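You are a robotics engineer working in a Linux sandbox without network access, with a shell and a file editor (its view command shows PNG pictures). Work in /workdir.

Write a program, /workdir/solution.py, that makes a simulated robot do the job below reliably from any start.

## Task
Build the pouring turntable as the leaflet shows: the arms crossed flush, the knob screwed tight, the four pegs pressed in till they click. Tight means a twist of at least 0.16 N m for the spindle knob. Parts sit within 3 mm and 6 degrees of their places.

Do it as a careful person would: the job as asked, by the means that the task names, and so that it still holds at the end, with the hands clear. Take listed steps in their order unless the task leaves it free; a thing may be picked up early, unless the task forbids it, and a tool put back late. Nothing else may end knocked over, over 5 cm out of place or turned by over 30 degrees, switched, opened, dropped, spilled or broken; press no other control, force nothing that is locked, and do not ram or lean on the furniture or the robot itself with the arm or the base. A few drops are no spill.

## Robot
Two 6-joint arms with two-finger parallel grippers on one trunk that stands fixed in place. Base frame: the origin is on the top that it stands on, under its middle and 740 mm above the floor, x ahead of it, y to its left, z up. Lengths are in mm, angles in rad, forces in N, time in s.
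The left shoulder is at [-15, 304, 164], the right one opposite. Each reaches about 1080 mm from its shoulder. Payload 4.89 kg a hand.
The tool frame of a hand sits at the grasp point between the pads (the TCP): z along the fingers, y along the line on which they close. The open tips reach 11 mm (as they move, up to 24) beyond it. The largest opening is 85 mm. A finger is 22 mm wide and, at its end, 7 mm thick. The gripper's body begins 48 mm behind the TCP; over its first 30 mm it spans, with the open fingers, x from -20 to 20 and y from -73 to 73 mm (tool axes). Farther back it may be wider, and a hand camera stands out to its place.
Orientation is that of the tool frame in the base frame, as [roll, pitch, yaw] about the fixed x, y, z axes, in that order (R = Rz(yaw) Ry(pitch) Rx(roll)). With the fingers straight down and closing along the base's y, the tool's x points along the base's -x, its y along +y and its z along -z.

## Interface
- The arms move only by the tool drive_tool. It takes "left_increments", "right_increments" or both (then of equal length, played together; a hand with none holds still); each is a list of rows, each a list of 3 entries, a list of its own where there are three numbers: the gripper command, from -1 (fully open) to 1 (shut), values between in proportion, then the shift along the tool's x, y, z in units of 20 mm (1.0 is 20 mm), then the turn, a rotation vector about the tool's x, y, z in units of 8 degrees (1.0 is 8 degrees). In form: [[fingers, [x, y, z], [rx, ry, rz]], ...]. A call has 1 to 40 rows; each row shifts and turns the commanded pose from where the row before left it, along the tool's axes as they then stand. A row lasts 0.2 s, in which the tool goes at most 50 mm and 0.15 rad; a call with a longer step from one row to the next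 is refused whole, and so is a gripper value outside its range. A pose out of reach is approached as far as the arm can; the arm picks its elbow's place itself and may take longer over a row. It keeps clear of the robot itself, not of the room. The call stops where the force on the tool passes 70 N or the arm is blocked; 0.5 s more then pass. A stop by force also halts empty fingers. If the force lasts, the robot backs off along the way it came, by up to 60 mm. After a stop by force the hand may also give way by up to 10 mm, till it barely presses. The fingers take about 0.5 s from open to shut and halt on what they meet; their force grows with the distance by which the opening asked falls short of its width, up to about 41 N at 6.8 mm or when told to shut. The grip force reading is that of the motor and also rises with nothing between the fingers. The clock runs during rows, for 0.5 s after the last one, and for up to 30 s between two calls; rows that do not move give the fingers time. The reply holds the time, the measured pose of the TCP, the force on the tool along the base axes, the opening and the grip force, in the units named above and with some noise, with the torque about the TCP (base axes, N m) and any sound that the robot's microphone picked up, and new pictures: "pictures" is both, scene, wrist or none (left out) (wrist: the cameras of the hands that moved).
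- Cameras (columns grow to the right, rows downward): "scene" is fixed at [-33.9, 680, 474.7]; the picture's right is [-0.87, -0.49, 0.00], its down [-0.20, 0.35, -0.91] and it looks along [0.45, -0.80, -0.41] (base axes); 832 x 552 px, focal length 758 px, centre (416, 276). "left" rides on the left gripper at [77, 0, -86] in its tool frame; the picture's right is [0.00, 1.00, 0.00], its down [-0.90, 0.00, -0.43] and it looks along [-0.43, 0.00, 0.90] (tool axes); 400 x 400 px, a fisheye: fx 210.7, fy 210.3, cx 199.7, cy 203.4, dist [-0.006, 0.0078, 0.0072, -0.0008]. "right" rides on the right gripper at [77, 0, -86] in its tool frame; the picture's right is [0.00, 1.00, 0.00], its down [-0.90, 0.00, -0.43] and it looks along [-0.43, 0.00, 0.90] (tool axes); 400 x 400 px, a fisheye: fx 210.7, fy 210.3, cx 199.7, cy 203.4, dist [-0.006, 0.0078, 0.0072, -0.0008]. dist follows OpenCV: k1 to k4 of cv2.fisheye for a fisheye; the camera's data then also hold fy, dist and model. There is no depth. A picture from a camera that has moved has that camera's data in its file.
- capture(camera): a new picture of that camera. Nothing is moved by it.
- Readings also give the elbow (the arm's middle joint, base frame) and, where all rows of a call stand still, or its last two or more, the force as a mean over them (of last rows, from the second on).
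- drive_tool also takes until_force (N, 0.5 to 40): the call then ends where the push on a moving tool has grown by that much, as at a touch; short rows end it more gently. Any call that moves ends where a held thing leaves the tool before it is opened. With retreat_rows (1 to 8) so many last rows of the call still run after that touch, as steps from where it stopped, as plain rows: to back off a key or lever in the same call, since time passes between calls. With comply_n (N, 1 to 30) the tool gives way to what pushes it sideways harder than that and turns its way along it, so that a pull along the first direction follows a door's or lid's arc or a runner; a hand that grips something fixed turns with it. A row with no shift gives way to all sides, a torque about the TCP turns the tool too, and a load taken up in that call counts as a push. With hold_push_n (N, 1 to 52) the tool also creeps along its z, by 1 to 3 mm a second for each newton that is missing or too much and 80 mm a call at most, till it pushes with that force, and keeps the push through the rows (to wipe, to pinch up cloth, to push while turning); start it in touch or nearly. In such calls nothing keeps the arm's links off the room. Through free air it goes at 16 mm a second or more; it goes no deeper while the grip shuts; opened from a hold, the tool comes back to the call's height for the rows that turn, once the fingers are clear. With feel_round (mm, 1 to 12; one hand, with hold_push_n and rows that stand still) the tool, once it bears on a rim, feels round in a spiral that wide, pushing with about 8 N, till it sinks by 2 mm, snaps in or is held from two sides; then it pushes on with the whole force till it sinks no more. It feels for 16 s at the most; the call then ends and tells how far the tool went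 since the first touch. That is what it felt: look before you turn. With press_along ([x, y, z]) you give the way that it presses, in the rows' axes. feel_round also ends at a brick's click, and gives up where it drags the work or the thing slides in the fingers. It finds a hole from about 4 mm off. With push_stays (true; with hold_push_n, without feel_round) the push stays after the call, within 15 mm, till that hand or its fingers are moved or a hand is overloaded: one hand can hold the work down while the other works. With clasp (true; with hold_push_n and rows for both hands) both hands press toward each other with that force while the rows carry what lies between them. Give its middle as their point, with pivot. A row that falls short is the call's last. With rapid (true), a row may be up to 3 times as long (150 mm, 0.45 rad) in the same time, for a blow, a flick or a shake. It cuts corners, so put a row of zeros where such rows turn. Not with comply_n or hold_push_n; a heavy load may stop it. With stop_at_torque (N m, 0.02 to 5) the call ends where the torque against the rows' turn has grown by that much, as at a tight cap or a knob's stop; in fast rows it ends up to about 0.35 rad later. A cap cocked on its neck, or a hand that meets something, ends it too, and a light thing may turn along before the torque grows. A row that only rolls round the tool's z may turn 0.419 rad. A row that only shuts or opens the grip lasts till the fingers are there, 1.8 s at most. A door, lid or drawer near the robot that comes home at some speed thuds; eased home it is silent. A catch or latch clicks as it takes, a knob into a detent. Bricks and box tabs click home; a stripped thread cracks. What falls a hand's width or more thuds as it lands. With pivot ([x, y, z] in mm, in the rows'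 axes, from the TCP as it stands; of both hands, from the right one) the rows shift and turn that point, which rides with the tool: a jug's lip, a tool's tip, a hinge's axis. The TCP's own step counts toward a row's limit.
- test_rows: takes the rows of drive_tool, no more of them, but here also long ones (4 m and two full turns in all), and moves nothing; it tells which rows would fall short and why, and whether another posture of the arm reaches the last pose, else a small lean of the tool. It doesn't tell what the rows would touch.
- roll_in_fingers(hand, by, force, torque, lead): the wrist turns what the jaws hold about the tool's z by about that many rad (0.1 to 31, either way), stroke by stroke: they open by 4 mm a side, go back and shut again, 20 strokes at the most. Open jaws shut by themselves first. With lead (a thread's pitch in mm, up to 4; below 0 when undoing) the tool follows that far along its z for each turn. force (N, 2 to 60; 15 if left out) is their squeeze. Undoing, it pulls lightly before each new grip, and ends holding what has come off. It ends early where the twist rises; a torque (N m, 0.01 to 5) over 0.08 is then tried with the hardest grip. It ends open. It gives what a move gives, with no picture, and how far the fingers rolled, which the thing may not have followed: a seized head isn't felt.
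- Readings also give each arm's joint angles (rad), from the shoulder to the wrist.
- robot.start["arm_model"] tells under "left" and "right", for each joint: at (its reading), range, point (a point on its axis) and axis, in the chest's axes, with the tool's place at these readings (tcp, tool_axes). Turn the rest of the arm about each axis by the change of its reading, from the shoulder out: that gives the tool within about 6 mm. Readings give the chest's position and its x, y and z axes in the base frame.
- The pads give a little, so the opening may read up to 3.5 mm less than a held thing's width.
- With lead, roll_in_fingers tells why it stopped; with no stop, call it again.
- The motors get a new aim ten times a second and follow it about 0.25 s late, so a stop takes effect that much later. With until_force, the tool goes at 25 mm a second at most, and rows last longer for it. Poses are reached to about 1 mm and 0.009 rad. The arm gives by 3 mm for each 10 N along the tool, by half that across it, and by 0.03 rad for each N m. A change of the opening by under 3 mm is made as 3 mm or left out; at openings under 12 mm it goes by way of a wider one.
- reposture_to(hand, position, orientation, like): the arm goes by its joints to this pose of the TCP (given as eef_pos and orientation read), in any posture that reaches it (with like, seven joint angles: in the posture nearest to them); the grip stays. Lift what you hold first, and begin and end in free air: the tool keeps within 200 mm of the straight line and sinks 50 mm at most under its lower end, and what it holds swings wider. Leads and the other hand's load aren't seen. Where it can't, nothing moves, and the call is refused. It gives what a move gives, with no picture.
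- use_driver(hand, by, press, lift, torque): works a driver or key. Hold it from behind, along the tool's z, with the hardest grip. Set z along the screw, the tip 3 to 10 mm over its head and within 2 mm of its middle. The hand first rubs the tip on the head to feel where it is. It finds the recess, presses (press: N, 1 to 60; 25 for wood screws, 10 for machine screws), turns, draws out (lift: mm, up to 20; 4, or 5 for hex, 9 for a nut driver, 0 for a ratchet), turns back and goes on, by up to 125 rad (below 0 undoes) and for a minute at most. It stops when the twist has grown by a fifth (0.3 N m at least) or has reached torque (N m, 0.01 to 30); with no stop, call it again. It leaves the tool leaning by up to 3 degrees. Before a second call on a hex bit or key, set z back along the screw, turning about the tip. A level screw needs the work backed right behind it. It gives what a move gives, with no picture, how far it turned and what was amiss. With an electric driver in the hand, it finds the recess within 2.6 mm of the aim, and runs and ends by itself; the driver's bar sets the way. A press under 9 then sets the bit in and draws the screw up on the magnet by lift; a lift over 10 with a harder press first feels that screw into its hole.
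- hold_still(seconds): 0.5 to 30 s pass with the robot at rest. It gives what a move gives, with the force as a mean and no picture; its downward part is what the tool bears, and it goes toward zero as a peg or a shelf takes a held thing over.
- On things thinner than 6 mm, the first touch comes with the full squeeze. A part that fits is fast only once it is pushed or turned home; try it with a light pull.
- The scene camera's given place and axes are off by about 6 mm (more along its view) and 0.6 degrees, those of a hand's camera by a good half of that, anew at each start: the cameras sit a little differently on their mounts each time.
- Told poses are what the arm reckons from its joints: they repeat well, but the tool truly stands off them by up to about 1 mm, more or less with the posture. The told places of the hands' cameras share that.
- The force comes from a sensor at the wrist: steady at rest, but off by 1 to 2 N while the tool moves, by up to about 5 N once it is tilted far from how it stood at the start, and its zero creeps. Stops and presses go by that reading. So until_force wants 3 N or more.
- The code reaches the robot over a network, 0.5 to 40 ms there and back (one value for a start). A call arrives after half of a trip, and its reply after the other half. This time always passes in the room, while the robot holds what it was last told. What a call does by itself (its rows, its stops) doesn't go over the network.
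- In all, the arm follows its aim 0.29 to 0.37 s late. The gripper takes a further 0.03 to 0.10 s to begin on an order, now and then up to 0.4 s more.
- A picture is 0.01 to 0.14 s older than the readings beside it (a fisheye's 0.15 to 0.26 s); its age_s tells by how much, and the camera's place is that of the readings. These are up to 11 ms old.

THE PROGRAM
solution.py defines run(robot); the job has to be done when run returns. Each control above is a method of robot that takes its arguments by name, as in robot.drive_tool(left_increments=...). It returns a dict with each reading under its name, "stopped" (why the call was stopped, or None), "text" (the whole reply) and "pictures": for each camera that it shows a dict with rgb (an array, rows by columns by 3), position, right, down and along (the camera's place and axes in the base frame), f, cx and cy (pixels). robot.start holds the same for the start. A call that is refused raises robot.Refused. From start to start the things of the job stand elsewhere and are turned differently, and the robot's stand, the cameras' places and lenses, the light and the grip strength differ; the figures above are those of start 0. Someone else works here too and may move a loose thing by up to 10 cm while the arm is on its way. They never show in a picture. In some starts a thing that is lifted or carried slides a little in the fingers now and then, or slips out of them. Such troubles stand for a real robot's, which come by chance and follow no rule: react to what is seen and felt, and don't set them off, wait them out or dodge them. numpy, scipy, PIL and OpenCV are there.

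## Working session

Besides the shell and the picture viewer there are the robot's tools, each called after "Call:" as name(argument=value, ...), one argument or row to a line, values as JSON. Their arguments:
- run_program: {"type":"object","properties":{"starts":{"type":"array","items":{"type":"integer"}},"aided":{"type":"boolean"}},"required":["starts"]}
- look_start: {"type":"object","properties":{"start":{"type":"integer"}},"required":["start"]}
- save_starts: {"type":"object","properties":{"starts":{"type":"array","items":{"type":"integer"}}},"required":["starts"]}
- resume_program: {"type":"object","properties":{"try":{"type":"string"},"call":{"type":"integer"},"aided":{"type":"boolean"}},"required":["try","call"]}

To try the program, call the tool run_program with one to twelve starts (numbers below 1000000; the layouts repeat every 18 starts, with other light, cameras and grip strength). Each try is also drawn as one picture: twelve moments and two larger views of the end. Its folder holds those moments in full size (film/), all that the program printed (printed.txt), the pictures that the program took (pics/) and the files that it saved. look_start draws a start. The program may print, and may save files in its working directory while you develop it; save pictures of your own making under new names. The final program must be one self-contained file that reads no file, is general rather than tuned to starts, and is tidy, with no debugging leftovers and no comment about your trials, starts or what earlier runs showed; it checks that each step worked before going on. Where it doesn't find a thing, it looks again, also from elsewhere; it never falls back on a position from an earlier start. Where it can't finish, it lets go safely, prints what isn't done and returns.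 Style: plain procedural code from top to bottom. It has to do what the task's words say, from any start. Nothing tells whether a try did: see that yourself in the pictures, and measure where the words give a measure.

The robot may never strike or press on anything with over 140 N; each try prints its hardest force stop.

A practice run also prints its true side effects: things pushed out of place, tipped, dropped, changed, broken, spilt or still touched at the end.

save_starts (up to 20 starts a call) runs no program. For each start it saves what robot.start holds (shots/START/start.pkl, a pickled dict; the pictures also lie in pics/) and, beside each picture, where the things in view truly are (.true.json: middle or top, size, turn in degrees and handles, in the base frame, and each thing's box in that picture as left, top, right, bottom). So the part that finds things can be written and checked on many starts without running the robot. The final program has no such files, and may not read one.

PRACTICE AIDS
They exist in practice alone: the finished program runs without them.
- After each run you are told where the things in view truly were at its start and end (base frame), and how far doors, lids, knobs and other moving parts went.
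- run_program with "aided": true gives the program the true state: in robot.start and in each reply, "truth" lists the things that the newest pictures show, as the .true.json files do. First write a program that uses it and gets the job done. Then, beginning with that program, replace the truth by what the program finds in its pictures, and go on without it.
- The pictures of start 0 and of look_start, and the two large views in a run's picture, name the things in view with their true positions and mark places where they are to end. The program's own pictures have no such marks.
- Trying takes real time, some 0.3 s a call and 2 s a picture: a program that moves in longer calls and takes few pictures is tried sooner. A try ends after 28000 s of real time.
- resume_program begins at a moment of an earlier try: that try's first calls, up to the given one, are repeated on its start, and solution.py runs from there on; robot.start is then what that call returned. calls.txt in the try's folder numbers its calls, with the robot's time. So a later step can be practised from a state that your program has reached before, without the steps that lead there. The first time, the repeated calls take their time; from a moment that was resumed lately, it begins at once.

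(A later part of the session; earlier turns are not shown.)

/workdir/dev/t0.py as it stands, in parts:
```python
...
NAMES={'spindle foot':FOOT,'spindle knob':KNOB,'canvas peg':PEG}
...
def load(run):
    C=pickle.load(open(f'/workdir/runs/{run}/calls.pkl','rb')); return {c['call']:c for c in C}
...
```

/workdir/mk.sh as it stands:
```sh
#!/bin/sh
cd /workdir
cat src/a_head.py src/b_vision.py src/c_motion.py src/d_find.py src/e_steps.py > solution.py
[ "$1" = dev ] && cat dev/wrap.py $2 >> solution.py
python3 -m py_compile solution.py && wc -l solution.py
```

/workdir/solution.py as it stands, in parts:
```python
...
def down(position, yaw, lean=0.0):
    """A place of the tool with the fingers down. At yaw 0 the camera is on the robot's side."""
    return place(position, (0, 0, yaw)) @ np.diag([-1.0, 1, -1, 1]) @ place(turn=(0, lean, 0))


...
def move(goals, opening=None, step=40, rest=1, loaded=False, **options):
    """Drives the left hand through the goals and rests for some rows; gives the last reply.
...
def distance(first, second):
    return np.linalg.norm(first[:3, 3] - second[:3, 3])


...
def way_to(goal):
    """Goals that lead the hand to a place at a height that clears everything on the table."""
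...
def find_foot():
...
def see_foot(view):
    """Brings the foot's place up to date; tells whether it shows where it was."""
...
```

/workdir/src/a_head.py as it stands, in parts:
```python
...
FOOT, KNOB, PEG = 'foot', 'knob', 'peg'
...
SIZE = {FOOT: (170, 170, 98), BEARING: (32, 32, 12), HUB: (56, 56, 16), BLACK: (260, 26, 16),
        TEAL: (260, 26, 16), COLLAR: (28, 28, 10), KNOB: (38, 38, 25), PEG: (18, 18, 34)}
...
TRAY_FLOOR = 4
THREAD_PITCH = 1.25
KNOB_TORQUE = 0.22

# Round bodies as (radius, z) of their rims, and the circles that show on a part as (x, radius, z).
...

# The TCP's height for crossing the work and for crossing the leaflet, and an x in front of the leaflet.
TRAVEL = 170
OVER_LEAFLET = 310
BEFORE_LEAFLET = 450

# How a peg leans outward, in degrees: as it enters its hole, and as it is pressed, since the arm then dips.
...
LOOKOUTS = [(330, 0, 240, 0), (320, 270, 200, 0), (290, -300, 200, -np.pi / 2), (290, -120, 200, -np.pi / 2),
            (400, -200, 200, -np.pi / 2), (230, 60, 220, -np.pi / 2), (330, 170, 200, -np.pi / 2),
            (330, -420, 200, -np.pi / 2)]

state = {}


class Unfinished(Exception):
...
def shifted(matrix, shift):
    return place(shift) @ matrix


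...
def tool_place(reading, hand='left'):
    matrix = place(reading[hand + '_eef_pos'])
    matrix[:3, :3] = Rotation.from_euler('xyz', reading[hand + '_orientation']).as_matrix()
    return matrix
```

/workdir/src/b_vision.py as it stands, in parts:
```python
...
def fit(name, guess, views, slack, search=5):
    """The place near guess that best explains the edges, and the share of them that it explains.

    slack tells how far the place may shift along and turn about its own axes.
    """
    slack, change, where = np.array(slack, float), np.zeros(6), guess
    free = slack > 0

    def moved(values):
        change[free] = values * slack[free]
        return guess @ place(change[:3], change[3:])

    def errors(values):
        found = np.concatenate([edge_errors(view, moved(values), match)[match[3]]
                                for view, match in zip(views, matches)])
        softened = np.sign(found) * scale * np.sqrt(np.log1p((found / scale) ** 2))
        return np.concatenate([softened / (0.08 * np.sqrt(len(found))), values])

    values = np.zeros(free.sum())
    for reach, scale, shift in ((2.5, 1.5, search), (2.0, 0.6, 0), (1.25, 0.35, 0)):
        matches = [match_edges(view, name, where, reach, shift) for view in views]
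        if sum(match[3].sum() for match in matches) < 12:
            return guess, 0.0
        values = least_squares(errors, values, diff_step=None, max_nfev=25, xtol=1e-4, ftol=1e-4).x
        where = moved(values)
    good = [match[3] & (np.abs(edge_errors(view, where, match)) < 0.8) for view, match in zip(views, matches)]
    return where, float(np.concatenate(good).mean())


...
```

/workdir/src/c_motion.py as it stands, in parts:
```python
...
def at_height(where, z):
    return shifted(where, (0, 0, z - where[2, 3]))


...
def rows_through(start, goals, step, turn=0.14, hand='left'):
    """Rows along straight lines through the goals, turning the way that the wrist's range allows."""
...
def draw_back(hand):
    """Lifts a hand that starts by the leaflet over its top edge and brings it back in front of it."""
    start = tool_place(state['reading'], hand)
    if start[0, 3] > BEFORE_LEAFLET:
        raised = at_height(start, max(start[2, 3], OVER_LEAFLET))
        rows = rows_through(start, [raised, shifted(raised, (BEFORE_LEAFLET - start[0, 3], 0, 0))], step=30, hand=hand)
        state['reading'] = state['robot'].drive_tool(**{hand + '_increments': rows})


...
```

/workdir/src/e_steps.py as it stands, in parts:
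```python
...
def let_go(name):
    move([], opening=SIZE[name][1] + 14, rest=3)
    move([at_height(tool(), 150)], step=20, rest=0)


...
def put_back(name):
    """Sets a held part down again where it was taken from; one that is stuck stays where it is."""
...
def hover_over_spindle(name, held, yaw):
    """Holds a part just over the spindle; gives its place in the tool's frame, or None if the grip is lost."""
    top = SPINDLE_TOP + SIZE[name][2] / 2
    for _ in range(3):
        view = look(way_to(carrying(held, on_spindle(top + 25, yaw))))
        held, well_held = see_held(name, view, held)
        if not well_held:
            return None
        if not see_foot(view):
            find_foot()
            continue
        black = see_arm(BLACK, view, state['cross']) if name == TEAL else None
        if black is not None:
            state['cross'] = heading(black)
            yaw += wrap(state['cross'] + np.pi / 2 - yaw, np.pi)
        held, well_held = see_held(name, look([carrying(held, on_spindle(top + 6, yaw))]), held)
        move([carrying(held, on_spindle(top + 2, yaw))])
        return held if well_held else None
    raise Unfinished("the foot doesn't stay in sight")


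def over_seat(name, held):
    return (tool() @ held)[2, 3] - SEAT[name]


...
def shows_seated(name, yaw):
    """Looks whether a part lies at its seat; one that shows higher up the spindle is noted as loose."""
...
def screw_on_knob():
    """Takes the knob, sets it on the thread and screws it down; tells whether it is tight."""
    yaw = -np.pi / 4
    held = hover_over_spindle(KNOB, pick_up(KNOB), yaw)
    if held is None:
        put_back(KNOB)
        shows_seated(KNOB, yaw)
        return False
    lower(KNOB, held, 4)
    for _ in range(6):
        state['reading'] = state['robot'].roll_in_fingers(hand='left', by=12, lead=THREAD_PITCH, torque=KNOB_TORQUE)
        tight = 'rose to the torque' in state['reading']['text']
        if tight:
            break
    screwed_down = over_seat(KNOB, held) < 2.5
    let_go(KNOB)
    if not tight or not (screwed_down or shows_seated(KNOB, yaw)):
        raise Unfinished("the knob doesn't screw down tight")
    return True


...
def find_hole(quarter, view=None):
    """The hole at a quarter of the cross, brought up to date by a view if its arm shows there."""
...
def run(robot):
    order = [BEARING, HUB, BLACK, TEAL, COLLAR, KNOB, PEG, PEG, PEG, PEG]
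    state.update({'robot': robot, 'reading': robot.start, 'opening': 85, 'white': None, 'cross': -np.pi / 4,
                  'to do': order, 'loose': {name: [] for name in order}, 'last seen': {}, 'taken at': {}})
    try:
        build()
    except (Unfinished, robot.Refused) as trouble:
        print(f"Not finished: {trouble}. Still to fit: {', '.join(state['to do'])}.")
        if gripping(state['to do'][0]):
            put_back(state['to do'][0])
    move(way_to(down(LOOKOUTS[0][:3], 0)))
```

```bash
cd /workdir && python3 - <<'EOF'
import re
def sub(path,a,b):
    s=open(path).read(); assert s.count(a)==1,(path,a,s.count(a)); open(path,'w').write(s.replace(a,b))
sub('src/a_head.py','''# The TCP's height for crossing the work and for crossing the leaflet, and an x in front of the leaflet.
TRAVEL = 170
OVER_LEAFLET = 310
BEFORE_LEAFLET = 450
''','''# The TCP's height for crossing the work, and for crossing the leaflet while staying under the shelf.
TRAVEL = 170
OVER_LEAFLET = 290

# A hand beyond this x and within this y may stand behind the leaflet's top edge.
LEAFLET_X = 570
LEAFLET_Y = 380
''')
sub('src/a_head.py','''THREAD_PITCH = 1.25
''','''THREAD_PITCH = 1.25
LEAST_TURNS = 4
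''')
sub('src/c_motion.py','''    """Lifts a hand that starts by the leaflet over its top edge and brings it back in front of it."""
    start = tool_place(state['reading'], hand)
    if start[0, 3] > BEFORE_LEAFLET:
        raised = at_height(start, max(start[2, 3], OVER_LEAFLET))
        rows = rows_through(start, [raised, shifted(raised, (BEFORE_LEAFLET - start[0, 3], 0, 0))], step=30, hand=hand)
        state['reading'] = state['robot'].drive_tool(**{hand + '_increments': rows})
''','''    """Brings a hand that stands behind the leaflet's top edge over it to the front."""
    start = tool_place(state['reading'], hand)
    if start[0, 3] > LEAFLET_X and abs(start[1, 3]) < LEAFLET_Y:
        raised = at_height(start, max(start[2, 3], OVER_LEAFLET))
        goals = [raised, shifted(raised, (LEAFLET_X - 50 - start[0, 3], 0, 0))]
        rows = rows_through(start, goals, step=15, hand=hand)
        state['reading'] = state['robot'].drive_tool(**{hand + '_increments': rows})
''')
sub('src/e_steps.py','''    for _ in range(6):
        state['reading'] = state['robot'].roll_in_fingers(hand='left', by=12, lead=THREAD_PITCH, torque=KNOB_TORQUE)
        tight = 'rose to the torque' in state['reading']['text']
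        if tight:
            break
    screwed_down = over_seat(KNOB, held) < 2.5
    let_go(KNOB)
    if not tight or not (screwed_down or shows_seated(KNOB, yaw)):
''','''    turns = 0
    for _ in range(6):
        state['reading'] = state['robot'].roll_in_fingers(hand='left', by=12, lead=THREAD_PITCH, torque=KNOB_TORQUE)
        turns += state['reading']['fingers rolled'] / (2 * np.pi)
        tight = 'rose to the torque' in state['reading']['text']
        if tight:
            break
    let_go(KNOB)
    if not tight or (turns < LEAST_TURNS and not shows_seated(KNOB, yaw)):
''')
EOF
./mk.sh dev
```

```text
1097 solution.py
```

Call:
run_program(
  starts=[50,57,64],
  aided=true,
)

```text
start 50: the program ran to its end; ended at 565 s after 227 calls; force stops 0; side effects: none; picture: runs/027_start50/film.png
truly, at the start (base frame, mm): spindle foot middle [324.0, 39.0, 49.0], turned 108.0 degrees; ball bearing middle [203.0, -194.0, 10.0], turned 97.0 degrees; hub disc middle [220.0, -292.0, 12.0], turned 97.0 degrees; nylon collar middle [277.0, -185.0, 9.0], turned 97.0 degrees; black arm middle [317.0, 332.0, 12.0], turned -180.0 degrees; teal arm middle [317.0, 262.0, 12.0], turned -180.0 degrees; spindle knob middle [299.0, -283.0, 17.0], turned 97.0 degrees; canvas peg middle [349.0, -156.0, 24.0], turned 97.0 degrees; canvas peg middle [355.0, -206.0, 24.0], turned 97.0 degrees; canvas peg middle [361.0, -255.0, 24.0], turned 97.0 degrees; canvas peg middle [367.0, -305.0, 24.0], turned 97.0 degrees; turntable leaflet middle [571.0, -62.0, 133.0], turned -87.0 degrees; turntable parts tray middle [284.0, -239.0, 9.0], turned -83.0 degrees
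truly, at the end (base frame, mm): spindle foot middle [324.0, 40.0, 49.0], turned 108.0 degrees; hub disc middle [324.0, 40.0, 54.0], turned 123.0 degrees; nylon collar middle [324.0, 40.0, 83.0], turned 101.0 degrees; black arm middle [324.0, 40.0, 70.0], turned 136.0 degrees; teal arm middle [324.0, 40.0, 70.0], turned -134.0 degrees; spindle knob middle [324.0, 40.0, 101.0], turned 152.0 degrees; canvas peg middle [405.0, -39.0, 84.0], turned 142.0 degrees; canvas peg middle [244.0, 118.0, 84.0], turned -61.0 degrees; canvas peg middle [245.0, -41.0, 84.0], turned 53.0 degrees; turntable leaflet middle [571.0, -62.0, 133.0], turned -87.0 degrees; turntable parts tray middle [284.0, -239.0, 9.0], turned -83.0 degrees; turntable arms tray middle [317.0, 297.0, 6.0], turned -90.0 degrees
left [] clock 564.8 calls 227 pics 65

start 57: the program ran to its end; ended at 567 s after 219 calls; force stops 0; side effects: none; picture: runs/027_start57/film.png
truly, at the start (base frame, mm): spindle foot middle [334.0, 1.0, 49.0], turned 102.0 degrees; ball bearing middle [219.0, -233.0, 10.0], turned 98.0 degrees; hub disc middle [238.0, -332.0, 12.0], turned 98.0 degrees; nylon collar middle [293.0, -223.0, 9.0], turned 98.0 degrees; black arm middle [314.0, 307.0, 12.0], turned -179.0 degrees; teal arm middle [315.0, 237.0, 12.0], turned -179.0 degrees; spindle knob middle [317.0, -320.0, 17.0], turned 98.0 degrees; canvas peg middle [364.0, -192.0, 24.0], turned 98.0 degrees; canvas peg middle [372.0, -241.0, 24.0], turned 98.0 degrees; canvas peg middle [379.0, -291.0, 24.0], turned 98.0 degrees; canvas peg middle [386.0, -340.0, 24.0], turned 98.0 degrees; turntable leaflet middle [580.0, 52.0, 133.0], turned -89.0 degrees; turntable parts tray middle [301.0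, -277.0, 9.0], turned -82.0 degrees; dial tray middle [517.0, 35.0, 665.0], turned -90.0 degrees; clock movement middle [404.0, 35.0, 671.0], turned -90.0 degrees; hour marker middle [457.0, -157.0, 650.0], turned 90.0 degrees
truly, at the end (base frame, mm): spindle foot middle [333.0, 2.0, 49.0], turned 102.0 degrees; hub disc middle [334.0, 2.0, 54.0], turned 112.0 degrees; nylon collar middle [334.0, 2.0, 83.0], turned 99.0 degrees; black arm middle [334.0, 2.0, 70.0], turned 136.0 degrees; teal arm middle [334.0, 2.0, 70.0], turned -134.0 degrees; spindle knob middle [333.0, 2.0, 101.0], turned 153.0 degrees; canvas peg middle [256.0, -79.0, 84.0], turned 55.0 degrees; canvas peg middle [253.0, 79.0, 84.0], turned -60.0 degrees; canvas peg middle [415.0, -76.0, 84.0], turned 146.0 degrees; turntable leaflet middle [580.0, 52.0, 133.0], turned -89.0 degrees; turntable parts tray middle [301.0, -277.0, 9.0], turned -82.0 degrees; turntable arms tray middle [314.0, 272.0, 6.0], turned -89.0 degrees; clock movement middle [404.0, 35.0, 671.0], turned -90.0 degrees; hour marker middle [407.0, -157.0, 650.0], turned 90.0 degrees
left [] clock 566.7 calls 219 pics 65

start 64: the program ran to its end; ended at 589 s after 248 calls; force stops 0; side effects: none; picture: runs/027_start64/film.png
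truly, at the start (base frame, mm): spindle foot middle [366.0, 14.0, 49.0], turned -153.0 degrees; ball bearing middle [191.0, -215.0, 10.0], turned 98.0 degrees; hub disc middle [210.0, -314.0, 12.0], turned 98.0 degrees; nylon collar middle [265.0, -205.0, 9.0], turned 98.0 degrees; black arm middle [327.0, 323.0, 12.0], turned -179.0 degrees; teal arm middle [328.0, 253.0, 12.0], turned -179.0 degrees; spindle knob middle [290.0, -302.0, 17.0], turned 98.0 degrees; canvas peg middle [336.0, -174.0, 24.0], turned 98.0 degrees; canvas peg middle [344.0, -223.0, 24.0], turned 98.0 degrees; canvas peg middle [351.0, -273.0, 24.0], turned 98.0 degrees; canvas peg middle [358.0, -322.0, 24.0], turned 98.0 degrees; turntable leaflet middle [599.0, 15.0, 133.0], turned -90.0 degrees; turntable arms tray middle [327.0, 288.0, 6.0], turned -89.0 degrees; dial tray middle [517.0, 35.0, 665.0], turned -90.0 degrees; turntable parts tray middle [273.0, -259.0, 9.0], turned -82.0 degrees
truly, at the end (base frame, mm): spindle foot middle [366.0, 14.0, 49.0], turned -152.0 degrees; hub disc middle [366.0, 14.0, 54.0], turned 111.0 degrees; black arm middle [366.0, 14.0, 70.0], turned 136.0 degrees; teal arm middle [366.0, 14.0, 70.0], turned -134.0 degrees; spindle knob middle [366.0, 14.0, 101.0], turned 153.0 degrees; canvas peg middle [287.0, -67.0, 84.0], turned 55.0 degrees; canvas peg middle [285.0, 92.0, 84.0], turned -60.0 degrees; canvas peg middle [447.0, -64.0, 84.0], turned 144.0 degrees; turntable leaflet middle [599.0, 15.0, 133.0], turned -90.0 degrees; turntable parts tray middle [273.0, -259.0, 9.0], turned -82.0 degrees; turntable arms tray middle [327.0, 288.0, 6.0], turned -89.0 degrees; clock movement middle [404.0, 35.0, 671.0], turned -90.0 degrees
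left [] clock 588.8 calls 248 pics 71
```

```bash
cd /workdir && grep -c -E "hardest press|stops so far|leant" runs/027*/log.txt; for r in runs/027_*; do head -3 $r/log.txt | cut -c1-170; done; python3 dev/ev.py 027; ls runs/027_start64 runs/027_start64/film; cat runs/027_start64/printed.txt
```

```text
runs/027_start50/log.txt:0
runs/027_start57/log.txt:0
runs/027_start64/log.txt:0
#1 drive [11] t3 [519.8, 79.9, 290.1] y0.0 F[0.5, 0.3, -0.1] gap85.1
#2 drive [7] t5 [330.4, -0.6, 240.5] y0.1 F[0.4, 0.3, -0.5] gap85.1
#3 drive [35] t13 [330.5, -0.6, 240.5] y0.0 F[0.7, 0.2, -0.5] gap85.1
#1 drive [8] t2 [330.2, 0.3, 240.1] y0.1 F[0.3, 0.1, 0.3] gap85.2
#2 drive [34] t10 [330.4, 0.3, 240.1] y0.1 F[0.1, 0.0, 0.2] gap85.2
>> calibrate_camera []
#1 drive [7] t2 [329.6, 0.2, 240.5] y0.1 F[0.2, 0.1, 0.2] gap85.2
#2 drive [31] t9 [329.9, 0.2, 240.5] y0.1 F[0.2, 0.1, 0.3] gap85.2
>> calibrate_camera []
===== 027_start50
===== 027_start57
114 slide peg [-1.4 -0.4 23.2] -> [ 0.7 -0.2 23.2] tilt 0 1 tooltilt 1 gap 17.6
===== 027_start64
127 slide peg [-0.5 -0.6 23.4] -> [ 0.7 -0.2 25.7] tilt 0 1 tooltilt 0 gap 17.6
141 slide peg [ 0.7 -0.2 25.7] -> [ 0.8  0.1 27.9] tilt 1 1 tooltilt 0 gap 17.6
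170 slide peg [-1.4 -0.6 23.5] -> [-0.  -1.  25.4] tilt 0 0 tooltilt 1 gap 17.6
runs/027_start64:
calls.pkl
calls.txt
film
film.png
log.txt
pics
printed.txt
solution.py

runs/027_start64/film:
00_0s.png
01_28s.png
02_46s.png
03_71s.png
04_97s.png
05_123s.png
06_155s.png
07_186s.png
08_276s.png
09_416s.png
10_489s.png
11_589s.png
left [] clock 588.8 calls 248 pics 71
```

View /workdir/runs/027_start64/film.png

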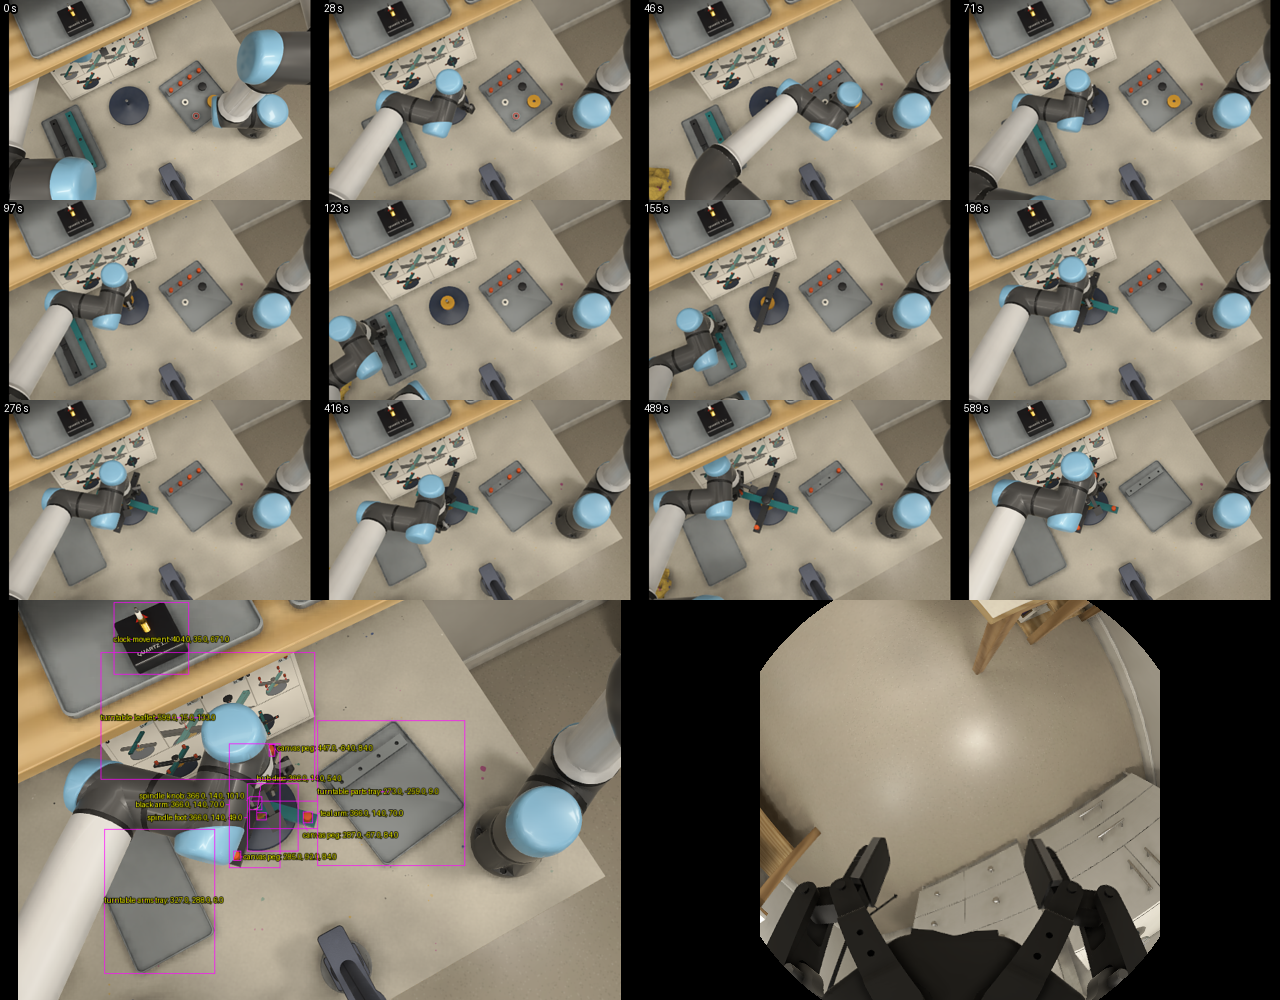

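```bash
cd /workdir && ls runs | sed 's/_start.*//' | uniq -c | tr '\n' ' '; echo; for p in 016 017 018 019 020 022 023 026; do python3 dev/ev.py $p 2>/dev/null; done | grep -v "slide peg" | awk '/=====/{r=$2;next}{print r,$0}' | cut -c1-170; echo; grep -h "see_foot" runs/02[0-7]*/log.txt | awk '{print $NF}' | sort | uniq -c
```

```text
      1 002       1 003       1 004       1 005       1 006       1 007       1 008       6 009       1 010       1 011       1 012       3 013      12 014      12 015       1 016       1 017       1 018       1 019      12 020       3 022       4 023       1 024       1 025      12 026       3 027 
020_start48 4 moved foot [295. -68.  49.] -> [376. -12.  49.] since 3 doing ball bearing
020_start48 105 stopped in row 5 (left hand): the held thing left the tool; the commanded pose is now the measured o
020_start49 29 moved hub disc [ 246. -349.   12.] -> [ 252. -331.   12.] since 25 doing hub disc
020_start49 32 moved hub disc [ 252. -331.   12.] -> [ 267. -294.   12.] since 29 doing hub disc
020_start53 4 moved foot [239. -35.  49.] -> [278.  12.  49.] since 3 doing ball bearing
020_start55 21 THUD ['ball bearing']
020_start55 21 stopped in row 7 (left hand): the held thing left the tool; the commanded pose is now the measured o
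020_start56 25 slide ball bearing [ 0.3 -0.9 20.4] -> [ 0.7 -1.1 20.3] tilt 0 3 tooltilt 0 gap 29.6
020_start56 48 moved black arm [328. 343.  12.] -> [329. 313.  12.] since 46 doing black arm
022_start46 68 slide teal arm [31.5 -0.2 18.2] -> [31.8 -0.7 20.4] tilt 0 2 tooltilt 0 gap 26.0
022_start46 69 slide teal arm [31.8 -0.7 20.4] -> [31.7 -0.6 20.7] tilt 2 0 tooltilt 2 gap 26.0
022_start48 58 stopped in row 4 (left hand): the held thing left the tool; the commanded pose is now the measured o
023_start45 16 moved ball bearing [ 211. -197.   10.] -> [ 230. -232.   10.] since 14 doing ball bearing
023_start45 19 moved ball bearing [ 230. -232.   10.] -> [ 242. -253.   10.] since 16 doing ball bearing
023_start45 29 THUD ['ball bearing']
023_start45 95 THUD ['hub disc']
023_start45 96 moved hub disc [ 216. -298.   12.] -> [ 233. -210.   12.] since 93 doing hub disc
023_start45 141 THUD ['black arm']
023_start47 62 THUD ['hub disc']
023_start47 75 THUD ['hub disc']
023_start49 23 THUD ['ball bearing']
023_start49 36 THUD ['ball bearing']
023_start49 49 stopped in row 6 (left hand): the held thing left the tool; the commanded pose is now the measured o
023_start49 75 THUD ['hub disc']
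023_start49 101 THUD ['hub disc']
023_start49 102 moved hub disc [ 247. -347.   12.] -> [ 255. -318.   12.] since 99 doing hub disc
023_start51 22 THUD ['ball bearing']
023_start51 42 moved ball bearing [ 209. -217.   10.] -> [ 206. -271.   10.] since 40 doing ball bearing
023_start51 51 THUD ['ball bearing']
023_start51 132 THUD ['black arm']
026_start56 26 slide ball bearing [-0.1 -1.2 19.6] -> [ 0.5 -0.9 20. ] tilt 0 5 tooltilt 1 gap 29.6
026_start56 31 slide ball bearing [-0.4 -0.8 19.3] -> [ 0.1 -1.1 19.4] tilt 5 3 tooltilt 2 gap 29.6
026_start58 89 moved nylon collar [ 286. -188.    9.] -> [ 224. -215.    9.] since 86 doing nylon collar
026_start59 76 slide teal arm [31.   0.2 17.7] -> [31.3 -0.2 17.4] tilt 0 2 tooltilt 2 gap 26.1
026_start61 65 moved teal arm [323. 258.  12.] -> [313. 324.  12.] since 61 doing teal arm
026_start63 65 slide teal arm [31.8 -0.9 18.1] -> [32.8 -0.2 22.1] tilt 0 3 tooltilt 0 gap 26.0
026_start63 66 slide teal arm [32.8 -0.2 22.1] -> [32.4 -0.9 21.6] tilt 3 0 tooltilt 3 gap 26.0
026_start64 29 slide ball bearing [-0.2  0.2 19.5] -> [ 0.  -0.  18.1] tilt 0 2 tooltilt 0 gap 30.0
026_start64 32 slide ball bearing [ 0.  -0.  18.1] -> [-0.1 -0.3 18.8] tilt 2 0 tooltilt 0 gap 29.6
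026_start64 75 slide teal arm [30.7  0.  18.6] -> [32.1 -0.5 20.2] tilt 0 1 tooltilt 0 gap 26.0
026_start65 88 moved nylon collar [ 270. -228.    9.] -> [ 182. -253.    9.] since 85 doing nylon collar
026_start66 105 slide knob [-0.   0.8 22.3] -> [-0.6  0.6 26.4] tilt 1 1 tooltilt 0 gap 36.7

      4 False
    246 True
```

```bash
cd /workdir && cat > dev/ev2.py <<'EOF'
exec(open('/workdir/dev/t0.py').read())
import os,collections
cnt=collections.Counter(); runs=0
for run in sorted(glob.glob('/workdir/runs/0*')):
    if not os.path.exists(run+'/calls.pkl'): continue
    name=os.path.basename(run)
    if name[:3] in ('023','024','025'): continue
    try: C=load(name)
    except Exception as e: continue
    runs+=1; last={}; pegs=[]; ev=[]
    for k,c in C.items():
        if 'png' not in c or 'left_eef_pos' not in c: continue
        T=tool_place(c); n=c['todo'][0] if c.get('todo') else None
        for t in c.get('truth') or []:
            m=NAMES.get(t['name'],t['name']); p=np.array(t['centre'])
            if m==PEG:
                if p[2]<50 and (abs(p[2]-24)>1.5 or t['tilt']>6) and np.linalg.norm(p-T[:3,3])>30: ev.append((k,'oddpeg',p.tolist(),t['tilt']))
                if abs(p[2]-24)<1.5 and all(np.linalg.norm(p-q)>6 for q in pegs): pegs.append(p)
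            elif m in SIZE:
                if np.linalg.norm(p-T[:3,3])<50: last.pop(m,None); continue
                if m in last and np.linalg.norm(p-last[m])>8 and p[2]<50: ev.append((k,m,'doing',n))
                last[m]=p
    if len(pegs)>4: ev.append(('pegs',len(pegs)))
    if ev: print(name,ev[:3])
print(runs)
EOF
python3 dev/ev2.py
```

```text
014_start19 [(28, 'hub disc', 'doing', 'hub disc'), (29, 'hub disc', 'doing', 'hub disc')]
014_start21 [(98, 'nylon collar', 'doing', 'nylon collar')]
014_start24 [(47, 'hub disc', 'doing', 'hub disc')]
014_start27 [(28, 'hub disc', 'doing', 'hub disc')]
014_start29 [(4, 'foot', 'doing', 'ball bearing')]
014_start30 [(4, 'foot', 'doing', 'ball bearing')]
014_start31 [(4, 'foot', 'doing', 'ball bearing')]
014_start32 [(43, 'black arm', 'doing', 'black arm')]
015_start40 [(55, 'black arm', 'doing', 'black arm')]
015_start41 [(15, 'ball bearing', 'doing', 'ball bearing'), (152, 'foot', 'doing', 'peg'), (152, 'ball bearing', 'doing', 'peg')]
015_start42 [(248, 'foot', 'doing', 'peg'), (248, 'ball bearing', 'doing', 'peg'), (268, 'oddpeg', [402.0, -17.0, 9.0], 90)]
015_start43 [(261, 'foot', 'doing', 'peg'), (261, 'ball bearing', 'doing', 'peg')]
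020_start48 [(4, 'foot', 'doing', 'ball bearing')]
020_start49 [(29, 'hub disc', 'doing', 'hub disc'), (32, 'hub disc', 'doing', 'hub disc')]
020_start53 [(4, 'foot', 'doing', 'ball bearing')]
020_start56 [(48, 'black arm', 'doing', 'black arm')]
026_start58 [(89, 'nylon collar', 'doing', 'nylon collar')]
026_start61 [(65, 'teal arm', 'doing', 'teal arm')]
026_start65 [(88, 'nylon collar', 'doing', 'nylon collar')]
61
```

```bash
cd /workdir && grep -n -B3 -A3 "see_foot.*False" runs/02[0-7]*/log.txt | cut -c1-170 | head -50; grep -h "== see_arm" runs/02[0-7]*/log.txt | awk '{print ($NF=="None")?"None":"ok"}' | sort | uniq -c
```

```text
runs/020_start48/log.txt-82-      #26 drive [7] t67 [188.4, -253.8, 150.7] y-90.1 F[0.4, 0.2, 0.7] gap45.9
runs/020_start48/log.txt-83-    << put_back  -> None
runs/020_start48/log.txt-84-      #27 drive [10, 'wrist'] t70 [291.2, -73.4, 149.7] y-90.1 F[-0.3, -0.1, 0.5] gap45.9
runs/020_start48/log.txt:85:      == see_foot [view] -> False
runs/020_start48/log.txt-86-         fit shows_seated ball bearing [<293.2,-74.1,52.2 h-90.0 t0.0>, 0.13] col 0.00
runs/020_start48/log.txt-87-    == shows_seated [ball bearing, -1.57] -> False
runs/020_start48/log.txt-88-  << thread_on  -> False
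--
runs/020_start48/log.txt-171-      #47 drive [6] t107 [181.0, -251.6, 149.4] y-90.1 F[0.0, 0.3, -0.3] gap45.6
runs/020_start48/log.txt-172-    << put_back  -> None
runs/020_start48/log.txt-173-      #48 drive [10, 'wrist'] t110 [291.7, -73.8, 150.0] y-90.1 F[-0.5, 1.0, 0.3] gap45.6
runs/020_start48/log.txt:174:      == see_foot [view] -> False
runs/020_start48/log.txt-175-         fit shows_seated ball bearing [<293.9,-73.3,66.4 h-90.0 t0.0>, 0.15] col 0.00
runs/020_start48/log.txt-176-    == shows_seated [ball bearing, -1.57] -> False
runs/020_start48/log.txt-177-  << thread_on  -> False
--
runs/020_start48/log.txt-299-      #71 drive [6] t158 [174.8, -251.3, 150.6] y-90.0 F[-0.4, 0.6, -0.3] gap45.6
runs/020_start48/log.txt-300-    << put_back  -> None
runs/020_start48/log.txt-301-      #72 drive [10, 'wrist'] t161 [292.1, -73.1, 150.8] y-90.1 F[-0.4, -0.3, 0.2] gap45.6
runs/020_start48/log.txt:302:      == see_foot [view] -> False
runs/020_start48/log.txt-303-         fit shows_seated ball bearing [<290.8,-73.6,41.9 h-90.0 t0.0>, 0.13] col 0.00
runs/020_start48/log.txt-304-    == shows_seated [ball bearing, -1.57] -> False
runs/020_start48/log.txt-305-  << thread_on  -> False
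--
runs/020_start48/log.txt-630-      #107 drive [2] t254 [187.6, -224.5, 149.8] y-90.0 F[-0.4, 0.0, 0.1] gap45.9
runs/020_start48/log.txt-631-    << put_back  -> None
runs/020_start48/log.txt-632-      #108 drive [9, 'wrist'] t257 [292.1, -73.8, 150.2] y-90.1 F[-0.1, 1.2, 0.8] gap45.9
runs/020_start48/log.txt:633:      == see_foot [view] -> False
runs/020_start48/log.txt-634-         fit shows_seated ball bearing [<290.4,-74.3,44.4 h-90.0 t0.0>, 0.12] col 0.00
runs/020_start48/log.txt-635-    == shows_seated [ball bearing, -1.57] -> False
runs/020_start48/log.txt-636-  << thread_on  -> False
     88 ok
```

```bash
cd /workdir && python3 - <<'EOF'
def sub(path,a,b):
    s=open(path).read(); assert s.count(a)==1,(path,a,s.count(a)); open(path,'w').write(s.replace(a,b))
sub('src/e_steps.py','''        see_foot(view)
        hole = find_hole(quarter, view)
        if distance(hole, expected) > 15:
''','''        if not see_foot(view):
            find_foot()
            continue
        hole = find_hole(quarter, view)
        if distance(hole, expected) > 15:
''')
sub('src/e_steps.py','''            put_back(state['to do'][0])
    move(way_to(down(LOOKOUTS[0][:3], 0)))
''','''            put_back(state['to do'][0])
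    move(way_to(down(REST, 0)))
''')
sub('src/a_head.py','''            (330, -420, 200, -np.pi / 2)]
''','''            (330, -420, 200, -np.pi / 2)]

# Where the hand ends, clear of the work.
REST = (330, 330, 220)
''')
sub('src/b_vision.py','least_squares(errors, values, diff_step=None, max_nfev=25','least_squares(errors, values, max_nfev=25')
EOF
./mk.sh && awk 'length>120{print FILENAME": "FNR": "length}' solution.py; python3 - <<'EOF'
import ast,re
s=open('/workdir/solution.py').read(); t=ast.parse(s)
names=[]
for n in t.body:
    if isinstance(n,(ast.FunctionDef,ast.ClassDef)): names.append(n.name)
    elif isinstance(n,ast.Assign):
        for x in ast.walk(n.targets[0]):
            if isinstance(x,ast.Name): names.append(x.id)
print([n for n in names if len(re.findall(r'\b'+n+r'\b',s))<2])
EOF
python3 -m pyflakes solution.py 2>&1 | head
```

```text
1033 solution.py
[]
python3.13: No module named pyflakes
```

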